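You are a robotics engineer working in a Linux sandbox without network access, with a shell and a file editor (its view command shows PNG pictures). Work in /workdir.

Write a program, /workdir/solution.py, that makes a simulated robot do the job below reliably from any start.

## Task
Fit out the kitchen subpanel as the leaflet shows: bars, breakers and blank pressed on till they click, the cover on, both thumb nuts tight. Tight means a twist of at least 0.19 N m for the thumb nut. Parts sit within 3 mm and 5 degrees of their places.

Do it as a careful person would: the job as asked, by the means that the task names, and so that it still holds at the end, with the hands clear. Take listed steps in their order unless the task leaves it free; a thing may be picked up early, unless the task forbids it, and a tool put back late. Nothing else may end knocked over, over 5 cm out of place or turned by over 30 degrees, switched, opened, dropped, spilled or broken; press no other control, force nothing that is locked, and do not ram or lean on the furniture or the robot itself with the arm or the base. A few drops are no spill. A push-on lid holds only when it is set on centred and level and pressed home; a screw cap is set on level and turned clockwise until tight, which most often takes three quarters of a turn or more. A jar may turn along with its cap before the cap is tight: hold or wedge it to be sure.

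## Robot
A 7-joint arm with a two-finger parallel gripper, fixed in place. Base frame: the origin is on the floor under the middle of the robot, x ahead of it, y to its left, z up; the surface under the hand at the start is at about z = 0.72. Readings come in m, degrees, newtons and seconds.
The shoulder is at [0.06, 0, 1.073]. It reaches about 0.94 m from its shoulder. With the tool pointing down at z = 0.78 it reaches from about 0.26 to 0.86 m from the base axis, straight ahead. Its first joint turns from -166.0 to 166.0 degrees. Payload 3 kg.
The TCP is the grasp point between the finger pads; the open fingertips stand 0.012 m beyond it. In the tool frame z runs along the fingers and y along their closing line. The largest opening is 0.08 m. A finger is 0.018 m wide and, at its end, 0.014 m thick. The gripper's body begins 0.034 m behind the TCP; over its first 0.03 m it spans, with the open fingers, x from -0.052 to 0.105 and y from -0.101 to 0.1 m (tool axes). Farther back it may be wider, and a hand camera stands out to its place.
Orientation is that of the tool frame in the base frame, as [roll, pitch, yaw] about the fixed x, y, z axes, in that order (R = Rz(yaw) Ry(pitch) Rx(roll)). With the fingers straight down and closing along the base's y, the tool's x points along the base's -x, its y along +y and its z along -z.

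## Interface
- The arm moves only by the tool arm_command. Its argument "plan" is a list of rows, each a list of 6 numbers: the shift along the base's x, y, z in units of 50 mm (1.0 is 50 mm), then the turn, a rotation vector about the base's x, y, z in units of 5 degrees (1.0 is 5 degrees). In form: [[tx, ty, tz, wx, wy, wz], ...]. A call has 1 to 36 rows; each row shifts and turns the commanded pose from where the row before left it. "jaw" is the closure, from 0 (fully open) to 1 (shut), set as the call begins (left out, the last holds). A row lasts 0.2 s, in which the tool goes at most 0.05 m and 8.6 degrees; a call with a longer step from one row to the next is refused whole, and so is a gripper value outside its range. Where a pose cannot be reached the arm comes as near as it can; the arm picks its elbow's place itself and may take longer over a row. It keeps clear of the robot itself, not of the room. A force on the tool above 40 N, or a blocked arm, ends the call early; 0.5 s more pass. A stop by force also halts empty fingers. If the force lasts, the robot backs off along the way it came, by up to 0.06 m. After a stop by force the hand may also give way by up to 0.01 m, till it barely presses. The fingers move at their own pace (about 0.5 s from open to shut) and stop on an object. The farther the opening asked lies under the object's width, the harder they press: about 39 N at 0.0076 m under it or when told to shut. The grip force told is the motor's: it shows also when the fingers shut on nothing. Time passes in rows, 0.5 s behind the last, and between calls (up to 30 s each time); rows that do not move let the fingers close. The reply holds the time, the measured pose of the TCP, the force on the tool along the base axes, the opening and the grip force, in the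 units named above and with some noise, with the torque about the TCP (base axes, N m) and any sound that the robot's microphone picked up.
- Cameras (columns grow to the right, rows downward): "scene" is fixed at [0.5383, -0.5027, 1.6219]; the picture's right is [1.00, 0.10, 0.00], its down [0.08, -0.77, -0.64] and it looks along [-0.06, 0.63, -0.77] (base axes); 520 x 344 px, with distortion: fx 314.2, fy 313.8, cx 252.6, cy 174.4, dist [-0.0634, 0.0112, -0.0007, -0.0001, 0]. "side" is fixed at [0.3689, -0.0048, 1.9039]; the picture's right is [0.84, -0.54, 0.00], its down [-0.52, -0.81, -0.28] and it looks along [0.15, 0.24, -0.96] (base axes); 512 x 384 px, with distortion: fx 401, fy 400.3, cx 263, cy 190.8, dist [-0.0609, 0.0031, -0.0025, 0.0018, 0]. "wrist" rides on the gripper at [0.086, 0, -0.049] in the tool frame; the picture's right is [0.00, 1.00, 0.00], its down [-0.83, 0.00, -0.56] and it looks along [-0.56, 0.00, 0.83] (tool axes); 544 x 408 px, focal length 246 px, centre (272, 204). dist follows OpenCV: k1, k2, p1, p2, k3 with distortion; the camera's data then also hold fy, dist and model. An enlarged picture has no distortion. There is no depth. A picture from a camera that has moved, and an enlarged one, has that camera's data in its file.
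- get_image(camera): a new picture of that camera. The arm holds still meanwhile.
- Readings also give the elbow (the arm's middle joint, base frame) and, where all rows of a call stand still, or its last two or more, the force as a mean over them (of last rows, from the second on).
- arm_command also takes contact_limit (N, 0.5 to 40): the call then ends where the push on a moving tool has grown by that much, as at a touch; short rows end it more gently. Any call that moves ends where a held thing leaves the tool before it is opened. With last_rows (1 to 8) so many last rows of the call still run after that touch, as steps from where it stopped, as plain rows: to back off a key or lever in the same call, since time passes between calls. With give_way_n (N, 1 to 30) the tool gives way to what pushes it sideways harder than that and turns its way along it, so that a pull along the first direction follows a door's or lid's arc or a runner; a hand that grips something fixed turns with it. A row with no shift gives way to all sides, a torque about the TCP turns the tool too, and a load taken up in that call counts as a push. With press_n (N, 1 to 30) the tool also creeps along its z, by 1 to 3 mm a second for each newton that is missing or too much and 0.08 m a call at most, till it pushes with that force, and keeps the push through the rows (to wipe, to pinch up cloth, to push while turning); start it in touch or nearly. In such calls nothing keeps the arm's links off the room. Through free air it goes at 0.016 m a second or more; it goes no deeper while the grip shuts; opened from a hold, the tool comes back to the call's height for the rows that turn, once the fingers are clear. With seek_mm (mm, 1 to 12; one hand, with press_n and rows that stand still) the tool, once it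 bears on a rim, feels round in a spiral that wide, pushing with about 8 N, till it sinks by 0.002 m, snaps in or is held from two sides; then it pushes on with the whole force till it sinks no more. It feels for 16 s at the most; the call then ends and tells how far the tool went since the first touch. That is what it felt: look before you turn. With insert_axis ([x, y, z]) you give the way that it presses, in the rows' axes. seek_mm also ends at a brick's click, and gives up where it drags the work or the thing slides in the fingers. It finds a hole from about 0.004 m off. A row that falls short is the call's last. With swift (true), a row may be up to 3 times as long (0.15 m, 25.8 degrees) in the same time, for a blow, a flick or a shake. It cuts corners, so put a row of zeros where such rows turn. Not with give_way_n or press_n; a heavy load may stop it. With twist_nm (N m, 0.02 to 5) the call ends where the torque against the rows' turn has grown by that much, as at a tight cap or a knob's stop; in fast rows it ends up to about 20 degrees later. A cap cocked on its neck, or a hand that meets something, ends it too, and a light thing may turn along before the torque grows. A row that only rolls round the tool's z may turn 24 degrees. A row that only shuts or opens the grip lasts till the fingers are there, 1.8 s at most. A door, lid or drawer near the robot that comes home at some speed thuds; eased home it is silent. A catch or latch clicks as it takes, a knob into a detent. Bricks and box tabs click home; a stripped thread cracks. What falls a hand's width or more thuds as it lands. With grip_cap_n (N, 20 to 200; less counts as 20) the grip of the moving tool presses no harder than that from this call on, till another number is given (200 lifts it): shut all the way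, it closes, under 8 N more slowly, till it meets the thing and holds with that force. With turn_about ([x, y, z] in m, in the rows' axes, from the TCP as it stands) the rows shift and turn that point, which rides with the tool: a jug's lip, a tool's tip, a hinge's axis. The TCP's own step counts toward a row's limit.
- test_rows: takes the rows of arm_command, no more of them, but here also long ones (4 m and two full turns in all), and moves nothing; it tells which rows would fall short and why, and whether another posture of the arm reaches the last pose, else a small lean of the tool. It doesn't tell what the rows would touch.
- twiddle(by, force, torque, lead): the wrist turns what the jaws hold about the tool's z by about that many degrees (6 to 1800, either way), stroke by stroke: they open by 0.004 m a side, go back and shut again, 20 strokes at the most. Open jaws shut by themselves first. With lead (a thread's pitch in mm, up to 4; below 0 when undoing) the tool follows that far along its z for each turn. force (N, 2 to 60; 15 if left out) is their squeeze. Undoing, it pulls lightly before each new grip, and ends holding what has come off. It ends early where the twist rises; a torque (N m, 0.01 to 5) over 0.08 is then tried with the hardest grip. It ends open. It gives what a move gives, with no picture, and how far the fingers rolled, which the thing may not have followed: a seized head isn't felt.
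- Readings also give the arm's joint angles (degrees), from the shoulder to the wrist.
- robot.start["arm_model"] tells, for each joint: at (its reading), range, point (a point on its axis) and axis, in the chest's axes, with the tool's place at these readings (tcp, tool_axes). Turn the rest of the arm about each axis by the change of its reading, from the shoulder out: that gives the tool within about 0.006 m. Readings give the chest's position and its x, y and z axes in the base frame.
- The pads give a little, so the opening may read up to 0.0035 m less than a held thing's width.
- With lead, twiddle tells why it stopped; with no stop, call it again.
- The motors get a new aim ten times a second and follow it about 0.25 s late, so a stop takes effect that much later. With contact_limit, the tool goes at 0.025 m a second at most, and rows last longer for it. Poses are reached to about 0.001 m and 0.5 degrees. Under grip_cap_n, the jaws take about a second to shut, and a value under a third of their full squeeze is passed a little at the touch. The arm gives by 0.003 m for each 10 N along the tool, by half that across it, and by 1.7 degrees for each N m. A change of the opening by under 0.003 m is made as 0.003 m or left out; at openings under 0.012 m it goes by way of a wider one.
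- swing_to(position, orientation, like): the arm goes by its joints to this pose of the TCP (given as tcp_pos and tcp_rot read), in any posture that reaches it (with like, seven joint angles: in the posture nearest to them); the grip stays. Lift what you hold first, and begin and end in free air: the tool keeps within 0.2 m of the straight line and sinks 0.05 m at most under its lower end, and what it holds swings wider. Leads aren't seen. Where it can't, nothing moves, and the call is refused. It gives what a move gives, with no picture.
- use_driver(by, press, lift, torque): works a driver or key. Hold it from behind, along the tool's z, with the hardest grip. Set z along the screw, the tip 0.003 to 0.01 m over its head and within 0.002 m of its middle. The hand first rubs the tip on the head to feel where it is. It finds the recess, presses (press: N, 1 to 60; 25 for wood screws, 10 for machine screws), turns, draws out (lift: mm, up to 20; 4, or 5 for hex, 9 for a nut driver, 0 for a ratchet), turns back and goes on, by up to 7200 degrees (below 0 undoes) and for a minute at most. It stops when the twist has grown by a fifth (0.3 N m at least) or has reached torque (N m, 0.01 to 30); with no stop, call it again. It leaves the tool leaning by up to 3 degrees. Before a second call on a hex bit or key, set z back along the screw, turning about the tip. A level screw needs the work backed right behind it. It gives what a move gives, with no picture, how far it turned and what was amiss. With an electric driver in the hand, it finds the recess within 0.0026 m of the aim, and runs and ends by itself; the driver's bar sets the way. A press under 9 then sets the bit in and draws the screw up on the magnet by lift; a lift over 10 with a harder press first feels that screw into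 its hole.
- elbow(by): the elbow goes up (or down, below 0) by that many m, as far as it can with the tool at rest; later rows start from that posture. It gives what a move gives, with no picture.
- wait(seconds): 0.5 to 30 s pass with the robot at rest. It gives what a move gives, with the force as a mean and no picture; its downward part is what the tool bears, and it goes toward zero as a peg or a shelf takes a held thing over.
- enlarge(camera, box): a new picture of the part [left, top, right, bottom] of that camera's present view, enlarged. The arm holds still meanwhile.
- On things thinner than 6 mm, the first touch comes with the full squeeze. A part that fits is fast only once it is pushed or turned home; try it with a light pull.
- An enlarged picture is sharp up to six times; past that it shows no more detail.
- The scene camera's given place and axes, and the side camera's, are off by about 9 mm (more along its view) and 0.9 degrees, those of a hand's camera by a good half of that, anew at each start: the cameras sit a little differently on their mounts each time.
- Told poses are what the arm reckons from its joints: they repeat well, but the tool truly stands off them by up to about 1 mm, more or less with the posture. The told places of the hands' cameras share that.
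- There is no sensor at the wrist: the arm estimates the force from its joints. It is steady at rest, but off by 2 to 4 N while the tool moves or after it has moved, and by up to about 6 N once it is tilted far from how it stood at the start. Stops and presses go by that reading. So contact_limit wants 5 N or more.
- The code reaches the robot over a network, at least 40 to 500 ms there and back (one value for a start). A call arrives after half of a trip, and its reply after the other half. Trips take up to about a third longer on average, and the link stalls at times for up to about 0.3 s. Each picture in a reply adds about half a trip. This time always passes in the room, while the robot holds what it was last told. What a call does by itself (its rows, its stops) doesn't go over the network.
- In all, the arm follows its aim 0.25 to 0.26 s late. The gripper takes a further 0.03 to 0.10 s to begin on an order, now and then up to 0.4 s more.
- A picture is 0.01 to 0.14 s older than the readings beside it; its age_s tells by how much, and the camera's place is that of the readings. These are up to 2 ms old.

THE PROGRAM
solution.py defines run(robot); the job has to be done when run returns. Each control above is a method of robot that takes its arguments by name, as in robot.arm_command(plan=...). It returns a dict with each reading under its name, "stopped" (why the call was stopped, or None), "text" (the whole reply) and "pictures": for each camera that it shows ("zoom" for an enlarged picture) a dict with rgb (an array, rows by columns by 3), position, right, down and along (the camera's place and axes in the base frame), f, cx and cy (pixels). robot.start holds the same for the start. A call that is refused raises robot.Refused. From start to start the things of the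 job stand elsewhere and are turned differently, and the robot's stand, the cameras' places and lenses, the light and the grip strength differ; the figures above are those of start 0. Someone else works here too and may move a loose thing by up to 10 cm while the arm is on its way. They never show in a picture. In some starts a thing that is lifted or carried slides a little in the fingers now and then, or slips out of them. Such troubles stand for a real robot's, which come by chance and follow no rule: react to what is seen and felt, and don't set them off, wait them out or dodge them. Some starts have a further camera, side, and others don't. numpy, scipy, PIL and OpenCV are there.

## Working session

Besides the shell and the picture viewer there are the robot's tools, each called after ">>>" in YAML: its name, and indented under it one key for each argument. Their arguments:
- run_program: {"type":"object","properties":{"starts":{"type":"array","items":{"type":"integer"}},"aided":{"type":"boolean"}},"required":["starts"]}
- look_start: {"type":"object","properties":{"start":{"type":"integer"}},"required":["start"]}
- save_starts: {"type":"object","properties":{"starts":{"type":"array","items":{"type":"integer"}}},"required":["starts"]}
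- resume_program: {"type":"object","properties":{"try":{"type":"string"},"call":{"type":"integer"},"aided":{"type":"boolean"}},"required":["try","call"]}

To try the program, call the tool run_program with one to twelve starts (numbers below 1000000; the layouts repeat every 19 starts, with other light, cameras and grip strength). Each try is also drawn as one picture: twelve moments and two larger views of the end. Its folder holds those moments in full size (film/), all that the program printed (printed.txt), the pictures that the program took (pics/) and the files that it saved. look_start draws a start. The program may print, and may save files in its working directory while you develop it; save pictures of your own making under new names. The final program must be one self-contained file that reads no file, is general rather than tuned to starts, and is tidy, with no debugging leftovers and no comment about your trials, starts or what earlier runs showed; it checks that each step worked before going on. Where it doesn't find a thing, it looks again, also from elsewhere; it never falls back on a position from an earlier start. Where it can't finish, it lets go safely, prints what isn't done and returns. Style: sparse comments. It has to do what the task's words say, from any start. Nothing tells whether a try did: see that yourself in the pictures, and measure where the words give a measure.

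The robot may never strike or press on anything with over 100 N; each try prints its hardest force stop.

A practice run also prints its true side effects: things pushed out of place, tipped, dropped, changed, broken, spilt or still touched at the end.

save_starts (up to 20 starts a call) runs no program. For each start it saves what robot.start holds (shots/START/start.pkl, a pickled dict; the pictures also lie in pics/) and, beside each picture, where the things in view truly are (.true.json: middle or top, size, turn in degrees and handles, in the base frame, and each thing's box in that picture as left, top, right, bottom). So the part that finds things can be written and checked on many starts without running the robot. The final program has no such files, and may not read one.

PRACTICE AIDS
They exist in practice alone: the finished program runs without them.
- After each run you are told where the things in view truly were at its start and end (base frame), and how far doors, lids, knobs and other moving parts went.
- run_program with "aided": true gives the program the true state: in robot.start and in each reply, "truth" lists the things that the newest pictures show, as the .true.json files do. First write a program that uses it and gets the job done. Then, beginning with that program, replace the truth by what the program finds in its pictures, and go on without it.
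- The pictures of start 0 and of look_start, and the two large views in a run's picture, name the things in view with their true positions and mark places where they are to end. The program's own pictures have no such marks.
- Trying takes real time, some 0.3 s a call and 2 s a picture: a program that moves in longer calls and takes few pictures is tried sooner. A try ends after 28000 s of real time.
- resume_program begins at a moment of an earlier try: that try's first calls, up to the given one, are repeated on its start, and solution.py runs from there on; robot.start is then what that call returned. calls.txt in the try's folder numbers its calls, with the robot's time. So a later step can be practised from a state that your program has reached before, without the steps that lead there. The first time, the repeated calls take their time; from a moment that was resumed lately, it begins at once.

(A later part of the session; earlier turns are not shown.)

```bash
cd /workdir && cat src/f_world.py src/g_look.py
```

```text
# ---------------------------------------------------------------- what stands on the bench

CLEAR = 22 * MM


class Thing:
    """A part is astray while it is not known to lie on the bench in one of its usual ways."""

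    def __init__(self, kind, pose, astray=False):
        self.kind, self.pose, self.astray = kind, pose, astray
        self.fitted = self.confirmed = False

    @property
    def centre(self):
        return apply(self.pose, self.kind.shape.centre)

    @property
    def rest(self):
        return int(np.argmax([R[2, :3] @ self.pose[2, :3] for R in self.kind.rests]))


class Obstacles:
    """Tells how much room the hand, a held part and the arm have."""

    def __init__(self, bodies, panel):
        self.points = np.vstack([apply(T, shape.cloud) for shape, T in bodies])
        self.tree, self.to_bench = cKDTree(self.points), inv(panel)

    def room(self, shape, T, most):
        near = self.points[self.tree.query_ball_point(apply(T, shape.centre), shape.radius + most)]
        return shape.distance(apply(inv(T), near), most)

    def overhead(self, shape, T):
        """Height over the bench, or distance from the wall if that is less."""
        corners = apply(self.to_bench @ T, shape.corners)
        return min(corners[:, 2].min(), BENCH[1, 1] - corners[:, 1].max())

    def hand_room(self, tool, gap, most):
        """The fingers may come close to the bench."""
        rooms = [self.room(shape, T, most) for shape, T in fingers(tool, gap) + [(PALM, tool)]]
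        low = min(self.overhead(shape, T) for shape, T in fingers(tool, gap))
        return min(rooms + [self.overhead(PALM, tool), most if low > MM else low - MM])

    def arm_room(self, joints):
        """For the joint places of one posture."""
        balls = np.vstack([np.linspace(joints[3], joints[4], 7), (joints[4] + joints[6]) / 2])
        local = apply(self.to_bench, balls)
        nearest = self.tree.query(balls, distance_upper_bound=0.2)[0]
        return np.min([nearest, local[:, 2], BENCH[1, 1] - local[:, 1]]) - 0.075


class Mover:
    """Knows where things are and takes the arm between them."""

    def __init__(self, robot):
        self.arm = Arm(robot)
        self.linkage = self.arm.linkage
        self.panel, self.things = None, []
        self.held, self.in_hand, self.width = None, None, 0.0
        self.wood, self.missed_at, self.phantoms, self.dropped = None, [], [], set()
        self.let_downs = collections.Counter()

    @property
    def ground(self):
        return self.panel[2, 3]

    def bodies(self, *without):
        rest = [t for t in self.things if t is not self.held and t not in without]
        return [(PANEL.bulk, self.panel)] + [(t.kind.bulk, t.pose) for t in rest]

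    def obstacles(self, *without):
        return Obstacles(self.bodies(*without) + [(STAND, UPRIGHT)], self.panel)

    def leeway(self, obstacles, tool, joints, most):
        """How much room the hand, what it holds and the arm have, up to most."""
        rooms = [obstacles.hand_room(tool, self.arm.gap, most), obstacles.arm_room(joints)]
        if self.held:
            shape, T = self.held.kind.bulk, tool @ self.in_hand
            rooms += [obstacles.room(shape, T, most), obstacles.overhead(shape, T)]
        return min(rooms)

    def is_free(self, obstacles, first, last, margin):
        """Whether the joints can turn evenly from one posture to another."""
        path = np.linspace(first, last, int(abs(last - first).max() / 3) + 2)
        tools, joints, _ = self.linkage.forward(path)
        return all(self.leeway(obstacles, T, j, margin) >= margin for T, j in zip(tools, joints))

    def ladder(self, obstacles, T, start=None):
        """The poses above T that the hand can rise to in a straight line, as (pose, posture, room)."""
        out, best = unit((T[:3, 3] - self.linkage.shoulder) * [1, 1, 0]), []
        lifts = np.arange(0, max(self.ground + 0.3 - T[2, 3], 0.05), 0.025)
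        for slope in (0, 0.25, -0.25, 0.5, -0.5):
            poses = [shift(*(lift * (EZ + slope * out))) @ T for lift in lifts]
            postures, reached = self.linkage.solve(poses, start)
            reached[0] |= start is not None
            rungs = []
            for pose, posture, joints, fine in zip(poses, postures, self.linkage.forward(postures)[1], reached):
                room = self.leeway(obstacles, pose, joints, CLEAR)
                if not fine or (rungs and room < min(rungs[0][2] - 2 * MM, CLEAR / 2)):
                    break
                rungs.append((pose, posture, room))
            best = max(best, rungs, key=lambda way: len(way) - 1.5 * (way is rungs and slope != 0))
            if len(best) >= min(len(lifts), 6):
                break
        return best

    def overhead(self, posture):
        """A posture high over the bench, turned like the given one."""
        tool = self.linkage.forward(posture)[0][0]
        return np.array([self.linkage.bearing(tool[:3, 3]), -12, 0, 126, 0, 66, posture[6]])

    def detours(self, first, last):
        """Lists of postures by which to go over the things between two postures."""
        over = [self.overhead(first), self.overhead(last)]
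        yield from ([np.mean(over + [first, last], 0)], [np.mean(over, 0)], over)
        for shoulder, elbow in ((-10, -12), (-4, -20), (-14, 0)):
            lift = np.array([0, shoulder, 0, elbow, 0, 0, 0])
            yield from ([first + lift, np.mean(over, 0)], [np.mean(over, 0), last + lift], [first + lift, *over, last + lift])

    def route(self, goal):
        """Where to rise to, the postures to pass through, and where to come down from."""
        obstacles = self.obstacles()
        ladders = self.ladder(obstacles, self.arm.aim, self.arm.q), self.ladder(obstacles, goal)
        if not all(ladders):
            raise NoWay('the place is out of reach')
        for margin in (CLEAR, CLEAR / 2, CLEAR / 5):
            ups, downs = ([rung for rung in rungs if rung[2] >= margin] for rungs in ladders)
            if not (ups and downs):
                continue
            heights = self.ground + np.array([0, 0.1, 0.13, 0.16, 0.19, 0.23, 0.28])
            pairs = [[min(rungs, key=lambda rung: abs(rung[0][2, 3] - z)) for rungs in (ups, downs)] for z in heights]
            tried = []
            for up, down in pairs:
                if (id(up), id(down)) not in tried and self.is_free(obstacles, up[1], down[1], margin):
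                    return up[0], [down[1]], down[0]
                tried.append((id(up), id(down)))
            for up, down in (pairs[3], pairs[-1]):
                for via in self.detours(up[1], down[1]):
                    path = [up[1]] + via + [down[1]]
                    if all(self.is_free(obstacles, a, b, margin) for a, b in zip(path, path[1:])):
                        return up[0], path[1:], down[0]
        raise NoWay('there is no free way')

    def travel(self, goal):
        """Up, across and down to goal, no higher than is needed."""
        arm = self.arm
        start, postures, end = self.route(goal)
        stopped = apart(start, arm.aim)[0] > MM and arm.follow([start])
        for posture, T in zip(postures, list(self.linkage.forward(postures)[0][:-1]) + [end]):
            stopped = stopped or arm.swing(T, posture)
        stopped = stopped or (apart(end, goal)[0] > 0.1 * MM and arm.follow([goal]))
        if stopped or apart(arm.tool, goal)[0] > 5 * MM:
            raise Trouble(f'the arm did not arrive ({stopped})')


# ---------------------------------------------------------------- looking

WIDE_SURVEY = 0.36, np.arange(-0.5, 0.52, 0.25), (-0.07, 0.18)
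CLOSE_SURVEY = 0.25, np.arange(-0.5, 0.52, 0.16), (-0.15, 0.02, 0.18, 0.34)


class Looker(Mover):
    """Finds the panel and the parts."""

    def view(self, around=None):
        view = self.arm.view(around)
        view.maps = tone_maps(view.rgb, self.wood)
        return view

    def sweep(self, height, tilt):
        """Pictures of all that lies before the robot, taken from well above it."""
        arm, views = self.arm, []
        bearings = [-75, -45, -15, 15, 45, 75, 100]
        for bearing in bearings[::-1] if self.linkage.bearing(arm.tool[:3, 3]) > 12 else bearings:
            T = spin(EZ, bearing) @ spin(EY, tilt) @ DOWN
            eye = self.linkage.shoulder + apply(spin(EZ, bearing), [0.42, 0, height])
            T[:3, 3] = eye - apply(T, arm.camera[:3, 3])
            arm.swing(T, self.linkage.solve(T)[0][0])
            views.append(arm.view())
        self.wood = bench_colour(np.vstack([v.rgb[::3, ::3].reshape(-1, 3) for v in views]), 60)
        for view in views:
            view.maps = tone_maps(view.rgb, self.wood)
        return views

    def panel_views(self):
        """Close views of the panel from several sides."""
        middle, front = apply(self.panel, [0, 0, 0.03]), heading(self.panel[:3, 1])
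        ways = [(-120, 0, 0), (-85, 25, 0), (-45, -8, 12), (0, 32, 0), (0, -12, 0), (45, 5, -15), (85, 25, 0), (125, 0, 0)]
        poses = [self.arm.gaze(middle, 0.25, front + yaw, tilt, roll) for yaw, tilt, roll in ways]
        views = []
        for T, reached in zip(poses, self.linkage.solve(poses)[1]):
            if reached:
                with contextlib.suppress(NoWay):
                    self.travel(T)
                    views.append(self.view(apply(self.panel, PANEL.shape.corners)))
        return views

    def measure_panel(self, views):
        """The row of slots repeats, so the fit is begun at several places along it."""
        guesses = [fit(views, PANEL.shape, self.panel @ shift(x=d * MM), slack(20, 5, 0.5, 5), (10, 6, 4, 3))[0]
                   for d in (0, -18, 18, -36, 36, -56, 56)]
        guesses.sort(key=lambda T: -likeness(views, PANEL, T, (), ground=T[2, 3])[0])
        told = [v.told for v in views]
        for guess in guesses:
            level = shift(*guess[:2, 3], self.ground) @ spin(EZ, heading(guess[:, 0]))
            T, agreement = calibrate(views, PANEL.shape, level)
            if agreement > 0.68:
                self.panel = T
                return True
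            self.arm.mount[:] = np.eye(4)
            for view, U in zip(views, told):
                view.told = U
        return False

    def find_panel(self):
        """Finds the panel and, by it, where the camera truly sits. Gives the views taken."""
        level = 0.72
        for height, tilt in ((0.15, 12), (0.10, 24), (0.20, 2)):
            far = self.sweep(height, tilt)
            for _, self.panel in seek(far, PANEL, [], level, 2):
                if apply(inv(self.panel), self.linkage.shoulder)[1] > 0:
                    self.panel = self.panel @ shift(y=0.04) @ spin(EZ, 180)
                self.things = [Thing(LEAFLET, find_leaflet(far, self.panel))]
                near = self.panel_views()
                if len(near) > 3 and self.measure_panel(near):
                    self.measure_wood(far)
                    self.things = [Thing(LEAFLET, find_leaflet(far, self.panel))]
                    return far
        self.panel = None
        raise Trouble('the panel is not to be found')

    def measure_wood(self, views):
        spots = [(x, y, 0) for x in np.arange(-0.6, 0.6, 0.02) for y in np.arange(-0.18, 0.2, 0.02) if abs(x) > 0.2]
        pixels = []
        for view in views:
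            uv = view.project(apply(self.panel, spots))
            column, row = uv[view.inside(uv, 2)].astype(int).T
            pixels.append(view.rgb[row, column])
        self.wood = bench_colour(np.vstack(pixels), 25)
        for view in views:
            view.maps = tone_maps(view.rgb, self.wood)

    def vantage(self, target, distance, thing=None, unlike=()):
        """A pose from which the camera sees target freely, from above if it can, or else from another side."""
        arm, obstacles, others = self.arm, self.obstacles(), self.bodies(thing)
        ways = list(itertools.product((1, 1.25, 1.6), range(0, 360, 30), (34, 22, 10, -2, -14)))
        poses = [arm.gaze(target, distance * k, yaw, tilt) for k, yaw, tilt in ways]
        postures, reached = self.linkage.solve(poses)
        costs = np.array([60 * k - 0.7 * tilt for k, _, tilt in ways]) + 0.07 * abs(postures - arm.q).sum(1)
        costs += self.linkage.strain(postures)
        eyes = np.array([apply(T, arm.camera[:3, 3]) for T in poses])
        for view in unlike:
            costs += 60 * (unit(eyes - target) @ unit(view.pose[:3, 3] - target) > 0.9)
        joints = self.linkage.forward(postures)[1]
        marks = target[None] if thing is None else apply(thing.pose, thing.kind.shape.spots[::5])
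        best, least = None, np.inf
        for i in np.argsort(costs):
            if reached[i] and costs[i] < least and self.leeway(obstacles, poses[i], joints[i], 0.03) >= 0.03:
                hidden = np.any([shape.hides(apply(inv(T), marks), apply(inv(T), eyes[i])) for shape, T in others], 0)
                if costs[i] + 80 * hidden.mean() < least:
                    best, least = poses[i], costs[i] + 80 * hidden.mean()
        if best is None:
            raise NoWay('there is no place to look from')
        return best

    def survey(self, distance, xs, ys):
        views = []
        for i, x in enumerate(xs):
            for y in ys[::-1] if i % 2 else ys:
                with contextlib.suppress(NoWay):
                    self.travel(self.vantage(apply(self.panel, [x, y, 0.01]), distance))
                    views.append(self.view())
        return views

    def on_bench(self, place):
        spot = apply(inv(self.panel), place)[:2]
        return (spot > BENCH[0] - 0.04).all() and (spot < BENCH[1] - [-0.03, 0.05]).all()

    def squared(self, kind, T):
        """A nut is taken as square to the panel, so that it can be gripped along the walls."""
        return T @ spin(EZ, heading((inv(T) @ self.panel)[:, 0])) if kind is NUT else T

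    def lacking(self):
        return [kind for kind, count in STOCK.items() if sum(t.kind is kind for t in self.things) < count]

    def on_cover(self, place):
        return any((abs(apply(inv(t.pose), place)) < COVER.shape.hi + 0.008)[:2].all() for t in self.things if t.kind is COVER)

    def take_stock(self, views, least):
        """Adds the parts that are still lacking, as far as the views show them on the bare bench."""
        for kind in self.lacking():
            wanted = STOCK[kind] - sum(t.kind is kind for t in self.things)
            false = np.reshape([place for sort, place in self.phantoms if sort is kind], (-1, 3))

            def allowed(place):
                return (self.on_bench(place) and not self.on_cover(place)
                        and (np.linalg.norm(false - place, axis=1) > 0.6 * kind.shape.radius).all())

            for _, T in seek(views, kind, self.bodies(), self.ground, wanted, allowed):
                near = showing(views, apply(T, kind.shape.centre), self.bodies(), 4) or views
                score, T = polish(near, kind, T, self.bodies(), self.ground)
                if score > least:
                    self.things.append(Thing(kind, self.squared(kind, T), kind in self.dropped))

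    def hunt(self, views, tries):
        """Follows up the tones of the lacking parts, wherever and however these may lie."""
        for kind in self.lacking():
            for place in [p for p in tone_places(views, kind, self.bodies(), self.ground) if self.on_bench(p)][:tries]:
                thing = Thing(kind, shift(*place - hub(kind)), True)
                with contextlib.suppress(NoWay):
                    if kind in self.lacking() and self.examine(thing):
                        self.things.append(thing)

    def examine(self, thing):
        """Close looks from three sides at a part that may lie anyhow. Tells whether it is there."""
        kind, others, views = thing.kind, self.bodies(thing), []
        place = apply(thing.pose, hub(kind))
        around = place + box(1, 1, 0.5).corners / MM * (kind.shape.radius + 0.025)
        for _ in range(3):
            self.travel(self.vantage(place, 0.34 if kind is COVER else 0.19, thing, views))
            views.append(self.view(around))
        places = [p for p in tone_places(views, kind, others, self.ground) if np.linalg.norm(p - place) < kind.shape.radius + 0.02]
        stray = Stray(views, kind, others, self.ground)
        for place in places[:2]:
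            score, T = stray.best(place)
            if score > (0.6 if kind.tone in (DARK, GREY) else 0.45):
                U = nearest_rest(kind, T, self.ground)
                usual = (apart(T, U)[1] < 4 and abs(kind.lowest(T) - self.ground) < 3 * MM
                         or stray.rate(U, slack(10, 1, 0.1, 10))[0] > score - 0.03 and apart(T, U)[0] < 4 * MM)
                thing.astray = not usual or (kind is not COVER and self.on_cover(apply(T, kind.shape.centre)))
                if thing.astray:
                    T = T @ spin(EZ, heading(T[2]) * (kind is NUT))
                    thing.pose = raised(T, max(0.0, self.ground - kind.lowest(T)))
                else:
                    thing.pose = self.squared(kind, U)
                thing.confirmed = True
                return True
        return False

    def share_shown(self, view, thing):
        """How much of a thing the view should show."""
        spots = apply(thing.pose, thing.kind.shape.spots)
        return (view.inside(view.project(spots), 5) & ~view.blocked(spots, self.bodies(thing))).mean()

    def recheck(self, view, *known):
        """Forgets the loose things that are not where the view should show them, and looks for them in it."""
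        gone = []
        for thing in self.things:
            if (thing.kind in STOCK and not (thing.fitted or thing.astray) and thing is not self.held and thing not in known
                    and self.share_shown(view, thing) > (0.5 if thing.kind is COVER else 0.85)):
                score, T = settle([view], thing.kind, thing.pose, self.bodies(thing), self.ground, (3, 1.5, 1))
                if score < 0.42:
                    gone.append(thing)
                elif score > 0.7 and np.linalg.norm(thing.centre - view.pose[:3, 3]) < 0.3:
                    thing.pose = T
        for thing in gone:
            self.forget(thing)
        if gone:
            self.take_stock([view], 0.6)

    def forget(self, thing):
        self.things.remove(thing)
        self.missed_at.append(thing.centre)

    def search(self, kind):
        """Looks for a part of this kind, and for any that has just gone missing: nearby, then all over the bench."""
        lost = bool(self.missed_at)
        while self.lacking() and self.missed_at:
            place, views = self.missed_at.pop(), []
            for distance in (0.3, 0.25):
                with contextlib.suppress(NoWay):
                    if self.lacking():
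                        self.travel(self.vantage(place * [1, 1, 0] + (self.ground + 0.01) * EZ, distance, unlike=views))
                        views.append(self.view())
                        self.recheck(views[-1])
                        self.take_stock(views, 0.58)
            self.hunt(views, 1)
        self.missed_at = []
        for survey, least, tries in ((WIDE_SURVEY, 0.6, 2), (CLOSE_SURVEY, 0.52, 5)):
            if not self.loose(kind) or (lost and self.lacking()):
                views = self.survey(*survey)
                self.take_stock(views, least)
                self.hunt(views, tries)
        if not all([self.inspect(t) for t in self.things[:] if t.astray and not t.confirmed]):
            self.search(kind)
        if not self.loose(kind):
            self.phantoms = []
            raise Trouble(f'the {kind.name} is not to be found')

    def loose(self, kind):
        return [t for t in self.things if t.kind is kind and not t.fitted]

    def inspect(self, thing):
        """A close look at a thing. Tells whether it is there; if not, it is forgotten."""
        if self.examine(thing) if thing.astray else self.measure(thing):
            return True
        self.forget(thing)
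        self.phantoms.append((thing.kind, thing.centre))
        return False

    def measure(self, thing):
        """Finds just where a part lies on the bench, and checks on its neighbours."""
        kind, close = thing.kind, []
        for least in (0.72, 0.62, 0.56):
            self.travel(self.vantage(thing.centre, 0.3 if kind is COVER else 0.2, thing, close))
            wide = self.view()
            self.recheck(wide, thing)
            others = self.bodies(thing)
            score, T = polish([wide], kind, thing.pose, others, self.ground)
            if score < 0.7:
                for _, U in seek([wide], kind, others, self.ground, 1, lambda p: np.linalg.norm(p - thing.centre) < 0.3):
                    score, T = max((score, T), polish([wide], kind, U, others, self.ground), key=lambda f: f[0])
            if score > 0.5 and np.linalg.norm(apply(T, kind.shape.centre) - thing.centre) > 0.03:
                thing.pose, close = T, []
                continue
            around = apply(T, kind.shape.centre) + box(1, 1, 0.4).corners / MM * (kind.shape.radius + 0.012)
            close.append(wide if kind is COVER else self.view(around))
            score, T = polish(close, kind, T, others, self.ground)
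            if score > 0.55:
                thing.pose = self.squared(kind, T)
            if score > least:
                thing.confirmed = True
                return True
        return False
```

```bash
cd /workdir && cat src/h_grips.py src/i_hand.py
```

```text
# ---------------------------------------------------------------- ways to hold the parts

class Grip:
    """The tool's pose in a part's frame, the part's width between the pads, and how little the grip is liked."""

    def __init__(self, pose, width, cost, final):
        self.pose, self.width, self.cost, self.final = pose, width * MM, cost, final
        self.gap = min(OPEN, self.width + 13 * MM)
        self.lay = self.rank = self.path = None


def suiting(grips, rest, slant=0.2):
    """The grips with which the hand keeps off the bench when the part lies like this."""
    rows = np.reshape([rest[2] @ grip.pose for grip in grips], (-1, 4))
    closing = abs(rows[:, 1])
    palm = (rows[:, :3] @ PALM.corners.T).min(1, initial=1) + rows[:, 3]
    tips = (np.c_[rows[:, 0], -closing, rows[:, 2]] @ FINGER.corners.T).min(1, initial=1) + rows[:, 3]
    tips -= closing * np.array([grip.gap for grip in grips]) / 2
    return list(itertools.compress(grips, (closing < slant) & (rows[:, 2] < -0.15) & (tips > 1.4 * MM) & (palm > 4 * MM)))


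def pinch(point, closing, back, width, cost=0.0, final=False):
    """The hand at point (mm) with its wrist toward back, both ways round."""
    return [Grip(frame(np.c_[np.cross(back, y), y, -back], np.array(point) * MM), width, cost, final)
            for y in (closing, -closing)]


def leaning(up, toward, degrees):
    return up * np.cos(np.radians(degrees)) + toward * np.sin(np.radians(degrees))


def fingertip(degrees):
    """How far (mm) a leaning finger reaches below the TCP."""
    return 12 * np.cos(np.radians(degrees)) + 9.5 * abs(np.sin(np.radians(degrees)))


def breaker_grips(kind):
    half, grips = kind.shape.hi[0] / MM, []
    grips += pinch((0, 0, 59.2), EY, EZ, 44, final=True)
    for s in (1, -1):
        for a in (22, 36, 46, 54, 62, 70, 77, 90):
            for x, cost in ((half - 7, 0), (half + 1, 12))[:1 + (a > 60)]:
                grips += pinch((s * x, 0, 47 + fingertip(a)), EY, leaning(EZ, s * EX, a), 44, cost + abs(a - 60) / 6)
        for a, (y, top), (depth, cost) in itertools.product((0, -18, 18, -35, 35), ((14, 60), (33, 45.4), (-33, 45.4)),
                                                            ((19, 5), (11, 14))):
            y = y if top == 60 else np.sign(y) * (23.5 + fingertip(90 - abs(a)) * (a * y > 0) + (9.5 + abs(a) / 5) * (a * y <= 0))
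            grips += pinch((s * (half - depth + fingertip(a)), y, top / 2), EZ, leaning(s * EX, EY, a), top, cost + abs(a) / 4)
    for a in (0, -20, 20, -38, 38):
        grips += pinch((0, 0, 55), EX, leaning(EZ, EY, a), 2 * half, 5 + abs(a) / 4)
    return grips


def bar_grips():
    grips = []
    for x, a in itertools.product((0, -22, 22, -42, 42), (0, -20, 20, -36, 36)):
        cost = abs(x) / 4 + abs(a) / 4
        grips += pinch((x, 0, 12 + fingertip(a)), EY, leaning(EZ, EX, a), 11.6, cost, x == a == 0)
        for grip in pinch((x, fingertip(a) - 5, 10.5), EZ, leaning(EY, EX, a), 21.5, cost):
            grip.pose = shift(z=10.5 * MM) @ spin(EX, -9.6) @ shift(z=-10.5 * MM) @ grip.pose
            grips.append(grip)
    return grips


def nut_grips():
    grips = []
    for yaw, (a, low) in itertools.product(range(0, 180, 15), ((0, 7), (0, 10), (-22, 4), (22, 4), (-38, 2), (38, 2))):
        side, closing = apply(spin(EZ, yaw), [EX, EY])
        back = leaning(EZ, side, a)
        point = side * 3 * back.dot(side) + EZ * (low + fingertip(a))
        grips += pinch(point, closing, back, 26, low + abs(a) / 4 + (yaw % 45 > 0), a == 0)
    return grips


def blank_grips():
    grips = []
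    for a, (low, cost) in itertools.product((0, -20, 20, -36, 36), ((9, 0), (15, 8))):
        grips += pinch((a / 7, 0, low + fingertip(a)), EY, leaning(EZ, EX, a), 33.4, cost + abs(a) / 4, a == 0)
        grips += pinch((0, 0, low + fingertip(a)), EX, leaning(EZ, EY, a), 9.8, cost + abs(a) / 4)
    return grips


def cover_grips():
    return [grip for x, y, a in itertools.product((0, -16, 16), (-50, 50), (0, -15, 15, -30, 30))
            for grip in pinch((x, y, 27), EY, leaning(EZ, EX, a), 10, abs(x) / 2 + abs(a) / 4, True)]


def roll_path(along, flip):
    """Tool poses, in the frame of a lying bar, by which one pad's edge rolls it onto its base."""
    rest, edge, gap = GROUND_BAR.rests[1], 4.5, ROLL_GAP
    hinge = shift(along, apply(rest, [0, -7.75 * MM, 9 * MM])[1] + 9 * MM)
    a = np.radians(np.arange(0, 51, 5))
    arc = [(-2.6 - edge, 16.0), (-1.3 - edge, 15.8)]
    arc += list(zip(15.5 * np.sin(a) - edge * np.cos(a), 15.5 * np.cos(a) + edge * np.sin(a)))
    arc += [(11.5, 13.5), (14, 14.5), (17, 16)]
    hand = spin(EX, 8) @ shift(0, -gap / 2, 12 * MM) @ spin(EZ, flip) @ DOWN
    return [inv(rest) @ hinge @ shift(0, y * MM, (z - 2.3) * MM) @ hand for y, z in arc]


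ROLL_GAP = 23 * MM
ROLLS = []
for offset, turn in itertools.product((0, -18, 18, -32, 32), (0, 180)):
    ROLLS.append(Grip(roll_path(offset * MM, turn)[7], 23, abs(offset) / 2, False))
    ROLLS[-1].path = roll_path(offset * MM, turn)


@functools.cache
def grips_at(kind, rest):
    """The grips that can be taken on a part in one of its rests."""
    makers = {NUT: nut_grips, BLANK: blank_grips, COVER: cover_grips, GROUND_BAR: bar_grips, NEUTRAL_BAR: bar_grips}
    if not hasattr(kind, 'grips'):
        kind.grips = makers[kind]() if kind in makers else breaker_grips(kind)
    return sorted(suiting(kind.grips, kind.rests[rest]), key=lambda grip: grip.cost)


@functools.cache
def awkward_grips_at(kind, rest):
    """Askew and shallow grips that do for getting a part out of a tight place."""
    shape, grips = kind.bulk, []
    pad = np.array([(x, 0, z) for x in np.linspace(-7.5, 7.5, 6) for z in np.linspace(-6.5, 10.5, 7)]) * MM
    for grip in grips_at(kind, rest):
        if (kind.rests[rest] @ grip.pose)[2, 2] > -0.9 or (kind is NUT and grip.cost > 7):
            continue
        for x, up, pitch, roll in itertools.product((0, -6, 6), (0, 3, 6), (0, -5, 5, -9, 9, -14, 14), (0, -9, 9)):
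            pose = grip.pose @ shift(x * MM, 0, -up * MM) @ spin(EY, pitch) @ spin(EX, roll)
            overlap = min((shape.depth(apply(pose, pad + [0, 0, s * grip.width * np.sin(np.radians(roll)) / 2])) < 0).sum()
                          for s in (1, -1))
            other = Grip(pose, grip.width / MM, 40 - overlap + abs(roll) + abs(pitch) / 3 + abs(x), False)
            if overlap >= 9 and suiting([other], kind.rests[rest]) and all(
                    body.distance(apply(inv(T), shape.cloud), MM) >= MM for body, T in fingers(pose, grip.width + 7 * MM)):
                grips.append(other)
    return sorted(grips, key=lambda grip: grip.cost)


def lays(kind, middle):
    """Ways to set a part down, as (rank, sway, pose): in a rest, or swayed so little that it drops into it."""
    for (rank, rest), axis in itertools.product(enumerate(kind.rests + kind.odd_rests), (EX, -EX, EY, -EY)):
        poses = [kind.grounded(spin(axis, sway) @ rest) for sway in range(0, 60, 5)]
        rises = np.diff([apply(T, middle)[2] for T in poses]) > 0
        for i, T in enumerate(poses[:9]):
            if i == 0 or rises[:i + 2].all():
                yield rank, 5 * i, T


def pinches_round(points, closing, steps):
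    """The grips, closing along an axis, whose pads meet enough of a part's surface points (mm)."""
    for angle in range(0, 360, 10):
        back = apply(spin(closing, angle), EX if closing is EZ else EZ)
        across = np.cross(back, closing)
        x, y, z = ((points - points.mean(0)) @ np.c_[across, closing, back]).T
        for u, w in itertools.product(np.arange(-5, 6) * steps[0], np.arange(-1, 11) * steps[1]):
            swept, held = y[(abs(x - u) < 11) & (z > w - 13.5)], y[(abs(x - u) < 9.5) & (abs(z - w + 2) < 10)]
            if len(held) and z.max() < w + 30 and np.ptp(swept) < min(np.ptp(held) + 3, 66):
                touch = min((held < held.min() + 0.7).sum(), (held > held.max() - 0.7).sum())
                if touch >= 10:
                    point = points.mean(0) + u * across + w * back + (held.min() + held.max()) / 2 * closing
                    yield from pinch(point, closing, back, np.ptp(held), np.hypot(u, w) / 3 + 200 / touch)


@functools.cache
def any_grips(kind):
    """Grips from all sides, for a part that lies anyhow. Each knows the best way in which it can set the part down."""
    points = np.array([p for solid in kind.shape.solids for p, _ in solid.surface(2 * MM)]) / MM
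    steps = (6, 5) if kind in BREAKERS else (8, 2) if kind in BARS else (2.5, 2)
    closings = (EX, EZ) if kind is NUT else (EX, EY, EZ)
    left = cover_grips() if kind is COVER else [grip for axis in closings for grip in pinches_round(points, axis, steps)]
    grips = []
    for rank, sway, lay in sorted(lays(kind, points.mean(0) * MM), key=lambda lay: lay[:2]):
        fitting = set(suiting(left, lay, 0.05))
        for grip, turn in itertools.product([grip for grip in left if grip in fitting], range(0, 180, 30 if kind is NUT else 180)):
            cost = grip.cost + 60 * rank + sway / 2 + np.degrees(np.arccos(-(lay @ grip.pose)[2, 2].clip(-1, 1))) / 8
            grips.append(Grip(spin(EZ, turn) @ grip.pose, grip.width / MM, cost, False))
            grips[-1].rank, grips[-1].lay, grips[-1].gap = rank, lay @ spin(EZ, -turn), grip.width + 10 * MM
        left = [grip for grip in left if grip not in fitting]
    return sorted(grips, key=lambda grip: grip.cost)


# ---------------------------------------------------------------- picking up and setting down

LIFT = 55 * MM


class Handler(Looker):
    """Takes parts, stands them up and sets them down."""

    def usable(self, pose, grips, obstacles, count=6, margin=3 * MM):
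        """Some grips that the hand can take on a part at pose, best first."""
        tools = [pose @ grip.pose for grip in grips]
        if not tools:
            return []
        postures, reached = self.linkage.solve(tools + [backed(T, LIFT) for T in tools])
        joints, found = self.linkage.forward(postures)[1], []
        costs = [grip.cost + 12 * self.let_downs[grip] for grip in grips] + 1.5 * self.linkage.strain(postures[:len(grips)])
        for i in sorted(np.flatnonzero(reached.reshape(2, -1).all(0)), key=lambda i: costs[i]):
            room = self.room_for(obstacles, tools[i], grips[i].gap, joints[i], margin)
            if room >= margin:
                found.append((costs[i] - 1.5 * room / MM, i))
                if len(found) >= count:
                    break
        return [grips[i] for _, i in sorted(found)]

    @staticmethod
    def room_for(obstacles, tool, gap, joints, least):
        room = min(12 * MM, obstacles.arm_room(joints))
        ways = (raised, backed) if abs(tool[2, 1]) > 0.03 else (raised,)
        for T in [tool] + [way(tool, height) for way in ways for height in (LIFT / 2, LIFT)]:
            if room >= least:
                room = min(room, obstacles.hand_room(T, gap, 12 * MM))
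        return room

    def at_seat(self, kind, grips, seats):
        """The grips with which a part can be brought to one of its seats, each with that seat."""
        pairs = list(itertools.product(grips, seats))
        tools = [seat @ grip.pose for grip, seat in pairs]
        postures, reached = self.linkage.solve(tools + [raised(T, 0.1) for T in tools])
        strain = abs(postures[:len(pairs), 6] - self.linkage.easy[6].mean())
        return {pairs[i][0]: pairs[i][1] for i in np.argsort(-strain) if reached.reshape(2, -1).all(0)[i]}

    def onward(self, kind, rest, seats):
        """The grips that bring a part in this rest a step nearer to its seat."""
        if rest == 0:
            return list(self.at_seat(kind, [grip for grip in grips_at(kind, 0) if grip.final], seats))
        if kind in BARS:
            return ROLLS
        return [grip for grip in grips_at(kind, rest) if grip in grips_at(kind, 0)]

    def free_spot(self, thing, grip, lay, then=None, shun=None):
        """A pose on the bench at which the part can be set down, and taken again by one of the grips then."""
        kind, obstacles = thing.kind, self.obstacles(thing)
        shape = kind.bulk
        local = np.array([(x, y, 0) for x in np.arange(-0.6, 0.61, 0.025) for y in np.arange(-0.18, 0.45, 0.025)])
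        grid = apply(self.panel, local)
        space = cKDTree(obstacles.points[:, :2]).query(grid[:, :2])[0]
        reach = np.linalg.norm((grid - self.linkage.shoulder)[:, :2], axis=1)
        edge = np.minimum(local[:, :2] - BENCH[0], BENCH[1] - local[:, :2]).min(1)
        way = np.linspace(apply(inv(self.panel), thing.centre), local, 20)
        over_panel = (abs(way[..., :2]) < PANEL.shape.hi[:2]).all(2).mean(0)
        costs = 3 * (shape.radius + 0.07 - space).clip(0) + 0.5 * abs(reach - 0.58) + 1.5 * (0.14 - edge).clip(0)
        costs += 0.3 * np.linalg.norm(grid - thing.centre, axis=1) + 0.5 * np.sqrt(over_panel)
        keep = (space > (shape.hi - shape.lo)[:2].min() / 2 + 0.012) & (reach > 0.33) & (reach < 0.78)
        if shun is not None:
            keep &= np.linalg.norm(grid - shun, axis=1) > 0.16 + shape.radius
        places = []
        for i in np.argsort(costs):
            if keep[i] and len(places) < 60 and all(np.linalg.norm(grid[i] - p) > 0.04 for p in places):
                places.append(grid[i])
        for group in (places[:4], places[4:20], places[20:]):
            poses = [shift(*p) @ spin(EZ, yaw) @ centred(kind, lay) for p in group for yaw in range(0, 360, 20)]
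            poses = [T for T in poses if self.is_on_bench(shape, T) and obstacles.room(shape, T, 0.014) >= 0.014]
            if not poses:
                continue
            postures, reached = self.linkage.solve([T @ grip.pose for T in poses])
            joints = self.linkage.forward(postures)[1]
            strain = (abs(postures - self.linkage.easy.mean(1)) / np.ptp(self.linkage.easy, axis=1))[:, 3:].max(1)
            for i in np.argsort(strain):
                if (reached[i] and self.room_for(obstacles, poses[i] @ grip.pose, grip.gap, joints[i], 8 * MM) >= 8 * MM
                        and self.usable(poses[i], [grip], obstacles, 1)
                        and (then is None or self.usable(poses[i], then, obstacles, 1, 9 * MM))):
                    return poses[i]
        return None

    def is_on_bench(self, shape, T):
        corners = apply(inv(self.panel) @ T, shape.corners)[:, :2]
        return (corners > BENCH[0] + 0.02).all() and (corners < BENCH[1] - 0.02).all()

    def grips_on(self, thing):
        if thing.astray:
            return suiting(any_grips(thing.kind), raised(thing.pose, -self.ground), 0.65)
        return grips_at(thing.kind, thing.rest)

    def way_to_move(self, thing, grips, rest, **wishes):
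        for grip in self.usable(thing.pose, grips, self.obstacles(thing))[:4]:
            spot = self.free_spot(thing, grip, thing.kind.rests[rest], **wishes)
            if spot is not None:
                return thing, grip, spot
        return None

    def way_back(self, thing):
        """A move that brings a stray part onto the bench, as nearly upright as can be."""
        kind = thing.kind
        for grip in self.usable(thing.pose, self.grips_on(thing), self.obstacles(thing), 12, 2 * MM):
            better = [other for other in suiting(any_grips(kind), grip.lay) if other.rank < grip.rank]
            then = better[:40] if better and grip.rank >= len(kind.rests) else None
            spot = self.free_spot(thing, grip, grip.lay, then)
            if spot is not None:
                return thing, grip, spot
        return None

    def next_move(self, thing, seats):
        """What to do next for a part, as (part, grip, where to set it down or None); None if nothing can be done."""
        if thing.astray:
            return self.way_back(thing)
        kind, rest = thing.kind, thing.rest
        onward = self.onward(kind, rest, seats)
        if rest == 0 or kind in BARS:
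            grips = self.usable(thing.pose, onward, self.obstacles(thing), margin=(4 if rest else 3) * MM)
            move = (thing, grips[0], None) if grips else None
        else:
            move = self.way_to_move(thing, onward, 0, then=self.onward(kind, 0, seats))
        return move or self.way_to_move(thing, grips_at(kind, rest), rest, then=onward)

    def awkward_move(self, thing, seats):
        kind, rest = thing.kind, thing.rest
        return not thing.astray and self.way_to_move(thing, awkward_grips_at(kind, rest), rest, then=self.onward(kind, rest, seats))

    def way_to_clear(self, thing, _):
        """A move that takes a neighbour out of the way."""
        loose = [t for t in self.things if t.kind in STOCK and not (t.fitted or t.astray) and t is not thing]
        loose.sort(key=lambda t: np.linalg.norm(t.centre - thing.centre) - t.kind.shape.radius)
        grips = self.grips_on(thing)[:400]

        def free_without(others):
            return self.usable(thing.pose, grips, self.obstacles(thing, *others), 1)

        for count in range(1, 6):
            if free_without(loose[:count]):
                for other in loose[:count]:
                    if not free_without([t for t in loose[:count] if t is not other]):
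                        move = (self.way_to_move(other, grips_at(other.kind, other.rest), other.rest, shun=thing.centre)
                                or self.way_to_move(other, awkward_grips_at(other.kind, other.rest), other.rest, shun=thing.centre))
                        if move:
                            return move
        return None

    def hover(self, thing, grip):
        """Goes over a part and, unless it is hidden from there, makes sure that it has not moved."""
        self.let_downs[grip] += 1
        self.arm.jaws(grip.gap)
        self.travel(backed(thing.pose @ grip.pose, LIFT))
        view = self.view()
        if self.share_shown(view, thing) > (0.2 if thing.kind is COVER else 0.45):
            ground = None if thing.astray else self.ground
            score, T = settle([view], thing.kind, thing.pose, self.bodies(thing), ground, (3, 1.5, 1, 0.6))
            if score < 0.55 or apart(T, thing.pose)[0] > 5 * MM:
                raise Trouble(f'the {thing.kind.name} is not where it was')
            thing.pose = raised(T, max(0.0, self.ground - 0.5 * MM - thing.kind.lowest(T)))
        self.recheck(view, thing)
        if not self.usable(thing.pose, [grip], self.obstacles(thing), margin=MM):
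            raise Trouble(f'something is in the way of the {thing.kind.name}')

    def descend(self, goal):
        """A touch just short of the goal is taken for the bench."""
        arm = self.arm
        arm.follow([backed(goal, LIFT - 5 * MM)])
        if arm.follow([goal], contact_limit=9):
            if arm.tool[2, 3] > goal[2, 3] + 2.5 * MM:
                arm.follow([backed(goal, LIFT)])
                raise Trouble('the hand met something')
            arm.follow([backed(goal, max(0.0, arm.tool[2, 3] - goal[2, 3]) + MM)])

    def take(self, thing, grip):
        arm = self.arm
        self.hover(thing, grip)
        self.descend(thing.pose @ grip.pose)
        arm.jaws(SHUT)
        if abs(arm.gap + 1.5 * MM - grip.width) > 3.5 * MM:
            arm.jaws(grip.gap)
            arm.follow([backed(arm.aim, LIFT)], stride=0.01)
            raise Trouble(f'the {thing.kind.name} was not gripped')
        self.held, self.in_hand, self.width = thing, inv(arm.aim) @ thing.pose, arm.gap
        self.grip, self.lay = grip, grip.lay if thing.astray else thing.kind.rests[thing.rest]
        self.let_downs.clear()
        arm.follow([raised(arm.aim, 8 * MM), raised(arm.aim, LIFT)], stride=0.02)
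        self.check_hold()

    def check_hold(self):
        if self.arm.gap < self.width - 3 * MM:
            raise Trouble(f'the {self.held.kind.name} slipped out')

    def look_at_hand(self, *also):
        """Measures how the part sits in the fingers. Gives the view."""
        arm, kind, shape = self.arm, self.held.kind, self.held.kind.shape
        self.check_hold()
        view = self.view(np.vstack([apply(arm.tool @ self.in_hand, shape.corners * 1.1), *also]))
        loose = np.r_[np.array([5, 0.5, 5]) * MM, np.radians([1.5, 10, 15 if kind is NUT else 1.5])]
        slides = itertools.product((0, -6, 6), (0, 6), (0, -12, 12))
        if kind is BLANK:  # black in black fingers: only its slide along them can be told
            loose[[0, 4]], slides = (0.4 * MM, np.radians(0.5)), [(0, z, 0) for z in (0, 3, 6, 9)]
        best, enough = (None, 0), 0.88 if kind is BLANK else 0.92 if kind is NUT else 0.72
        for x, z, a in slides:
            guess = arm.tool @ shift(x * MM, 0, z * MM) @ spin(EY, a) @ self.in_hand
            found = fit_part([view], kind, guess, loose, (3, 2, 1, 0.6), self.bodies(), arm.tool[:3, :3])
            best = max(best, found, key=lambda f: f[1])
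            if best[1] > enough:
                break
        if best[1] > 0.4:
            self.in_hand = inv(arm.tool) @ best[0]
        self.agreement = best[1]
        return view

    def let_go(self, gap, lift=LIFT):
        arm = self.arm
        if self.held:
            self.held.pose, self.held = arm.tool @ self.in_hand, None
        arm.jaws(gap)
        arm.follow([raised(arm.aim, z * MM) for z in (4, 8, 12, 20)] + [raised(arm.aim, lift)], stride=0.02)

    def set_down(self, spot):
        arm, thing = self.arm, self.held
        self.travel(raised(spot @ inv(self.in_hand), 0.04))
        if thing.kind not in BARS:
            self.recheck(self.look_at_hand())
        goal = spot @ inv(self.in_hand)
        arm.follow([raised(goal, 0.03)])
        arm.follow([raised(goal, 4 * MM)], contact_limit=7) or arm.follow([raised(goal, -1.2 * MM)], stride=0.0015, contact_limit=6)
        self.check_hold()
        if arm.tool[2, 3] > goal[2, 3] + 9 * MM:
            arm.follow([raised(arm.aim, LIFT)])
            raise Trouble('the spot is not free')
        self.let_go(self.grip.gap)
        thing.pose, thing.confirmed = spot, False

    def roll(self, thing, grip):
        """Rolls a lying bar onto its base: one pad's edge presses on the base's side, the other pad backs it up."""
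        arm = self.arm
        self.hover(thing, grip)
        arm.jaws(ROLL_GAP)
        path = [thing.pose @ T for T in grip.path]
        self.descend(raised(path[0], 6 * MM))
        arm.follow(path[:1], stride=0.002, rest=1)
        arm.follow(path[1:], rest=1)
        arm.jaws(ROLL_GAP + 10 * MM)
        arm.follow([raised(arm.aim, LIFT)], stride=0.015)
        thing.pose = thing.pose @ inv(thing.kind.rests[1]) @ shift(y=4 * MM)
```

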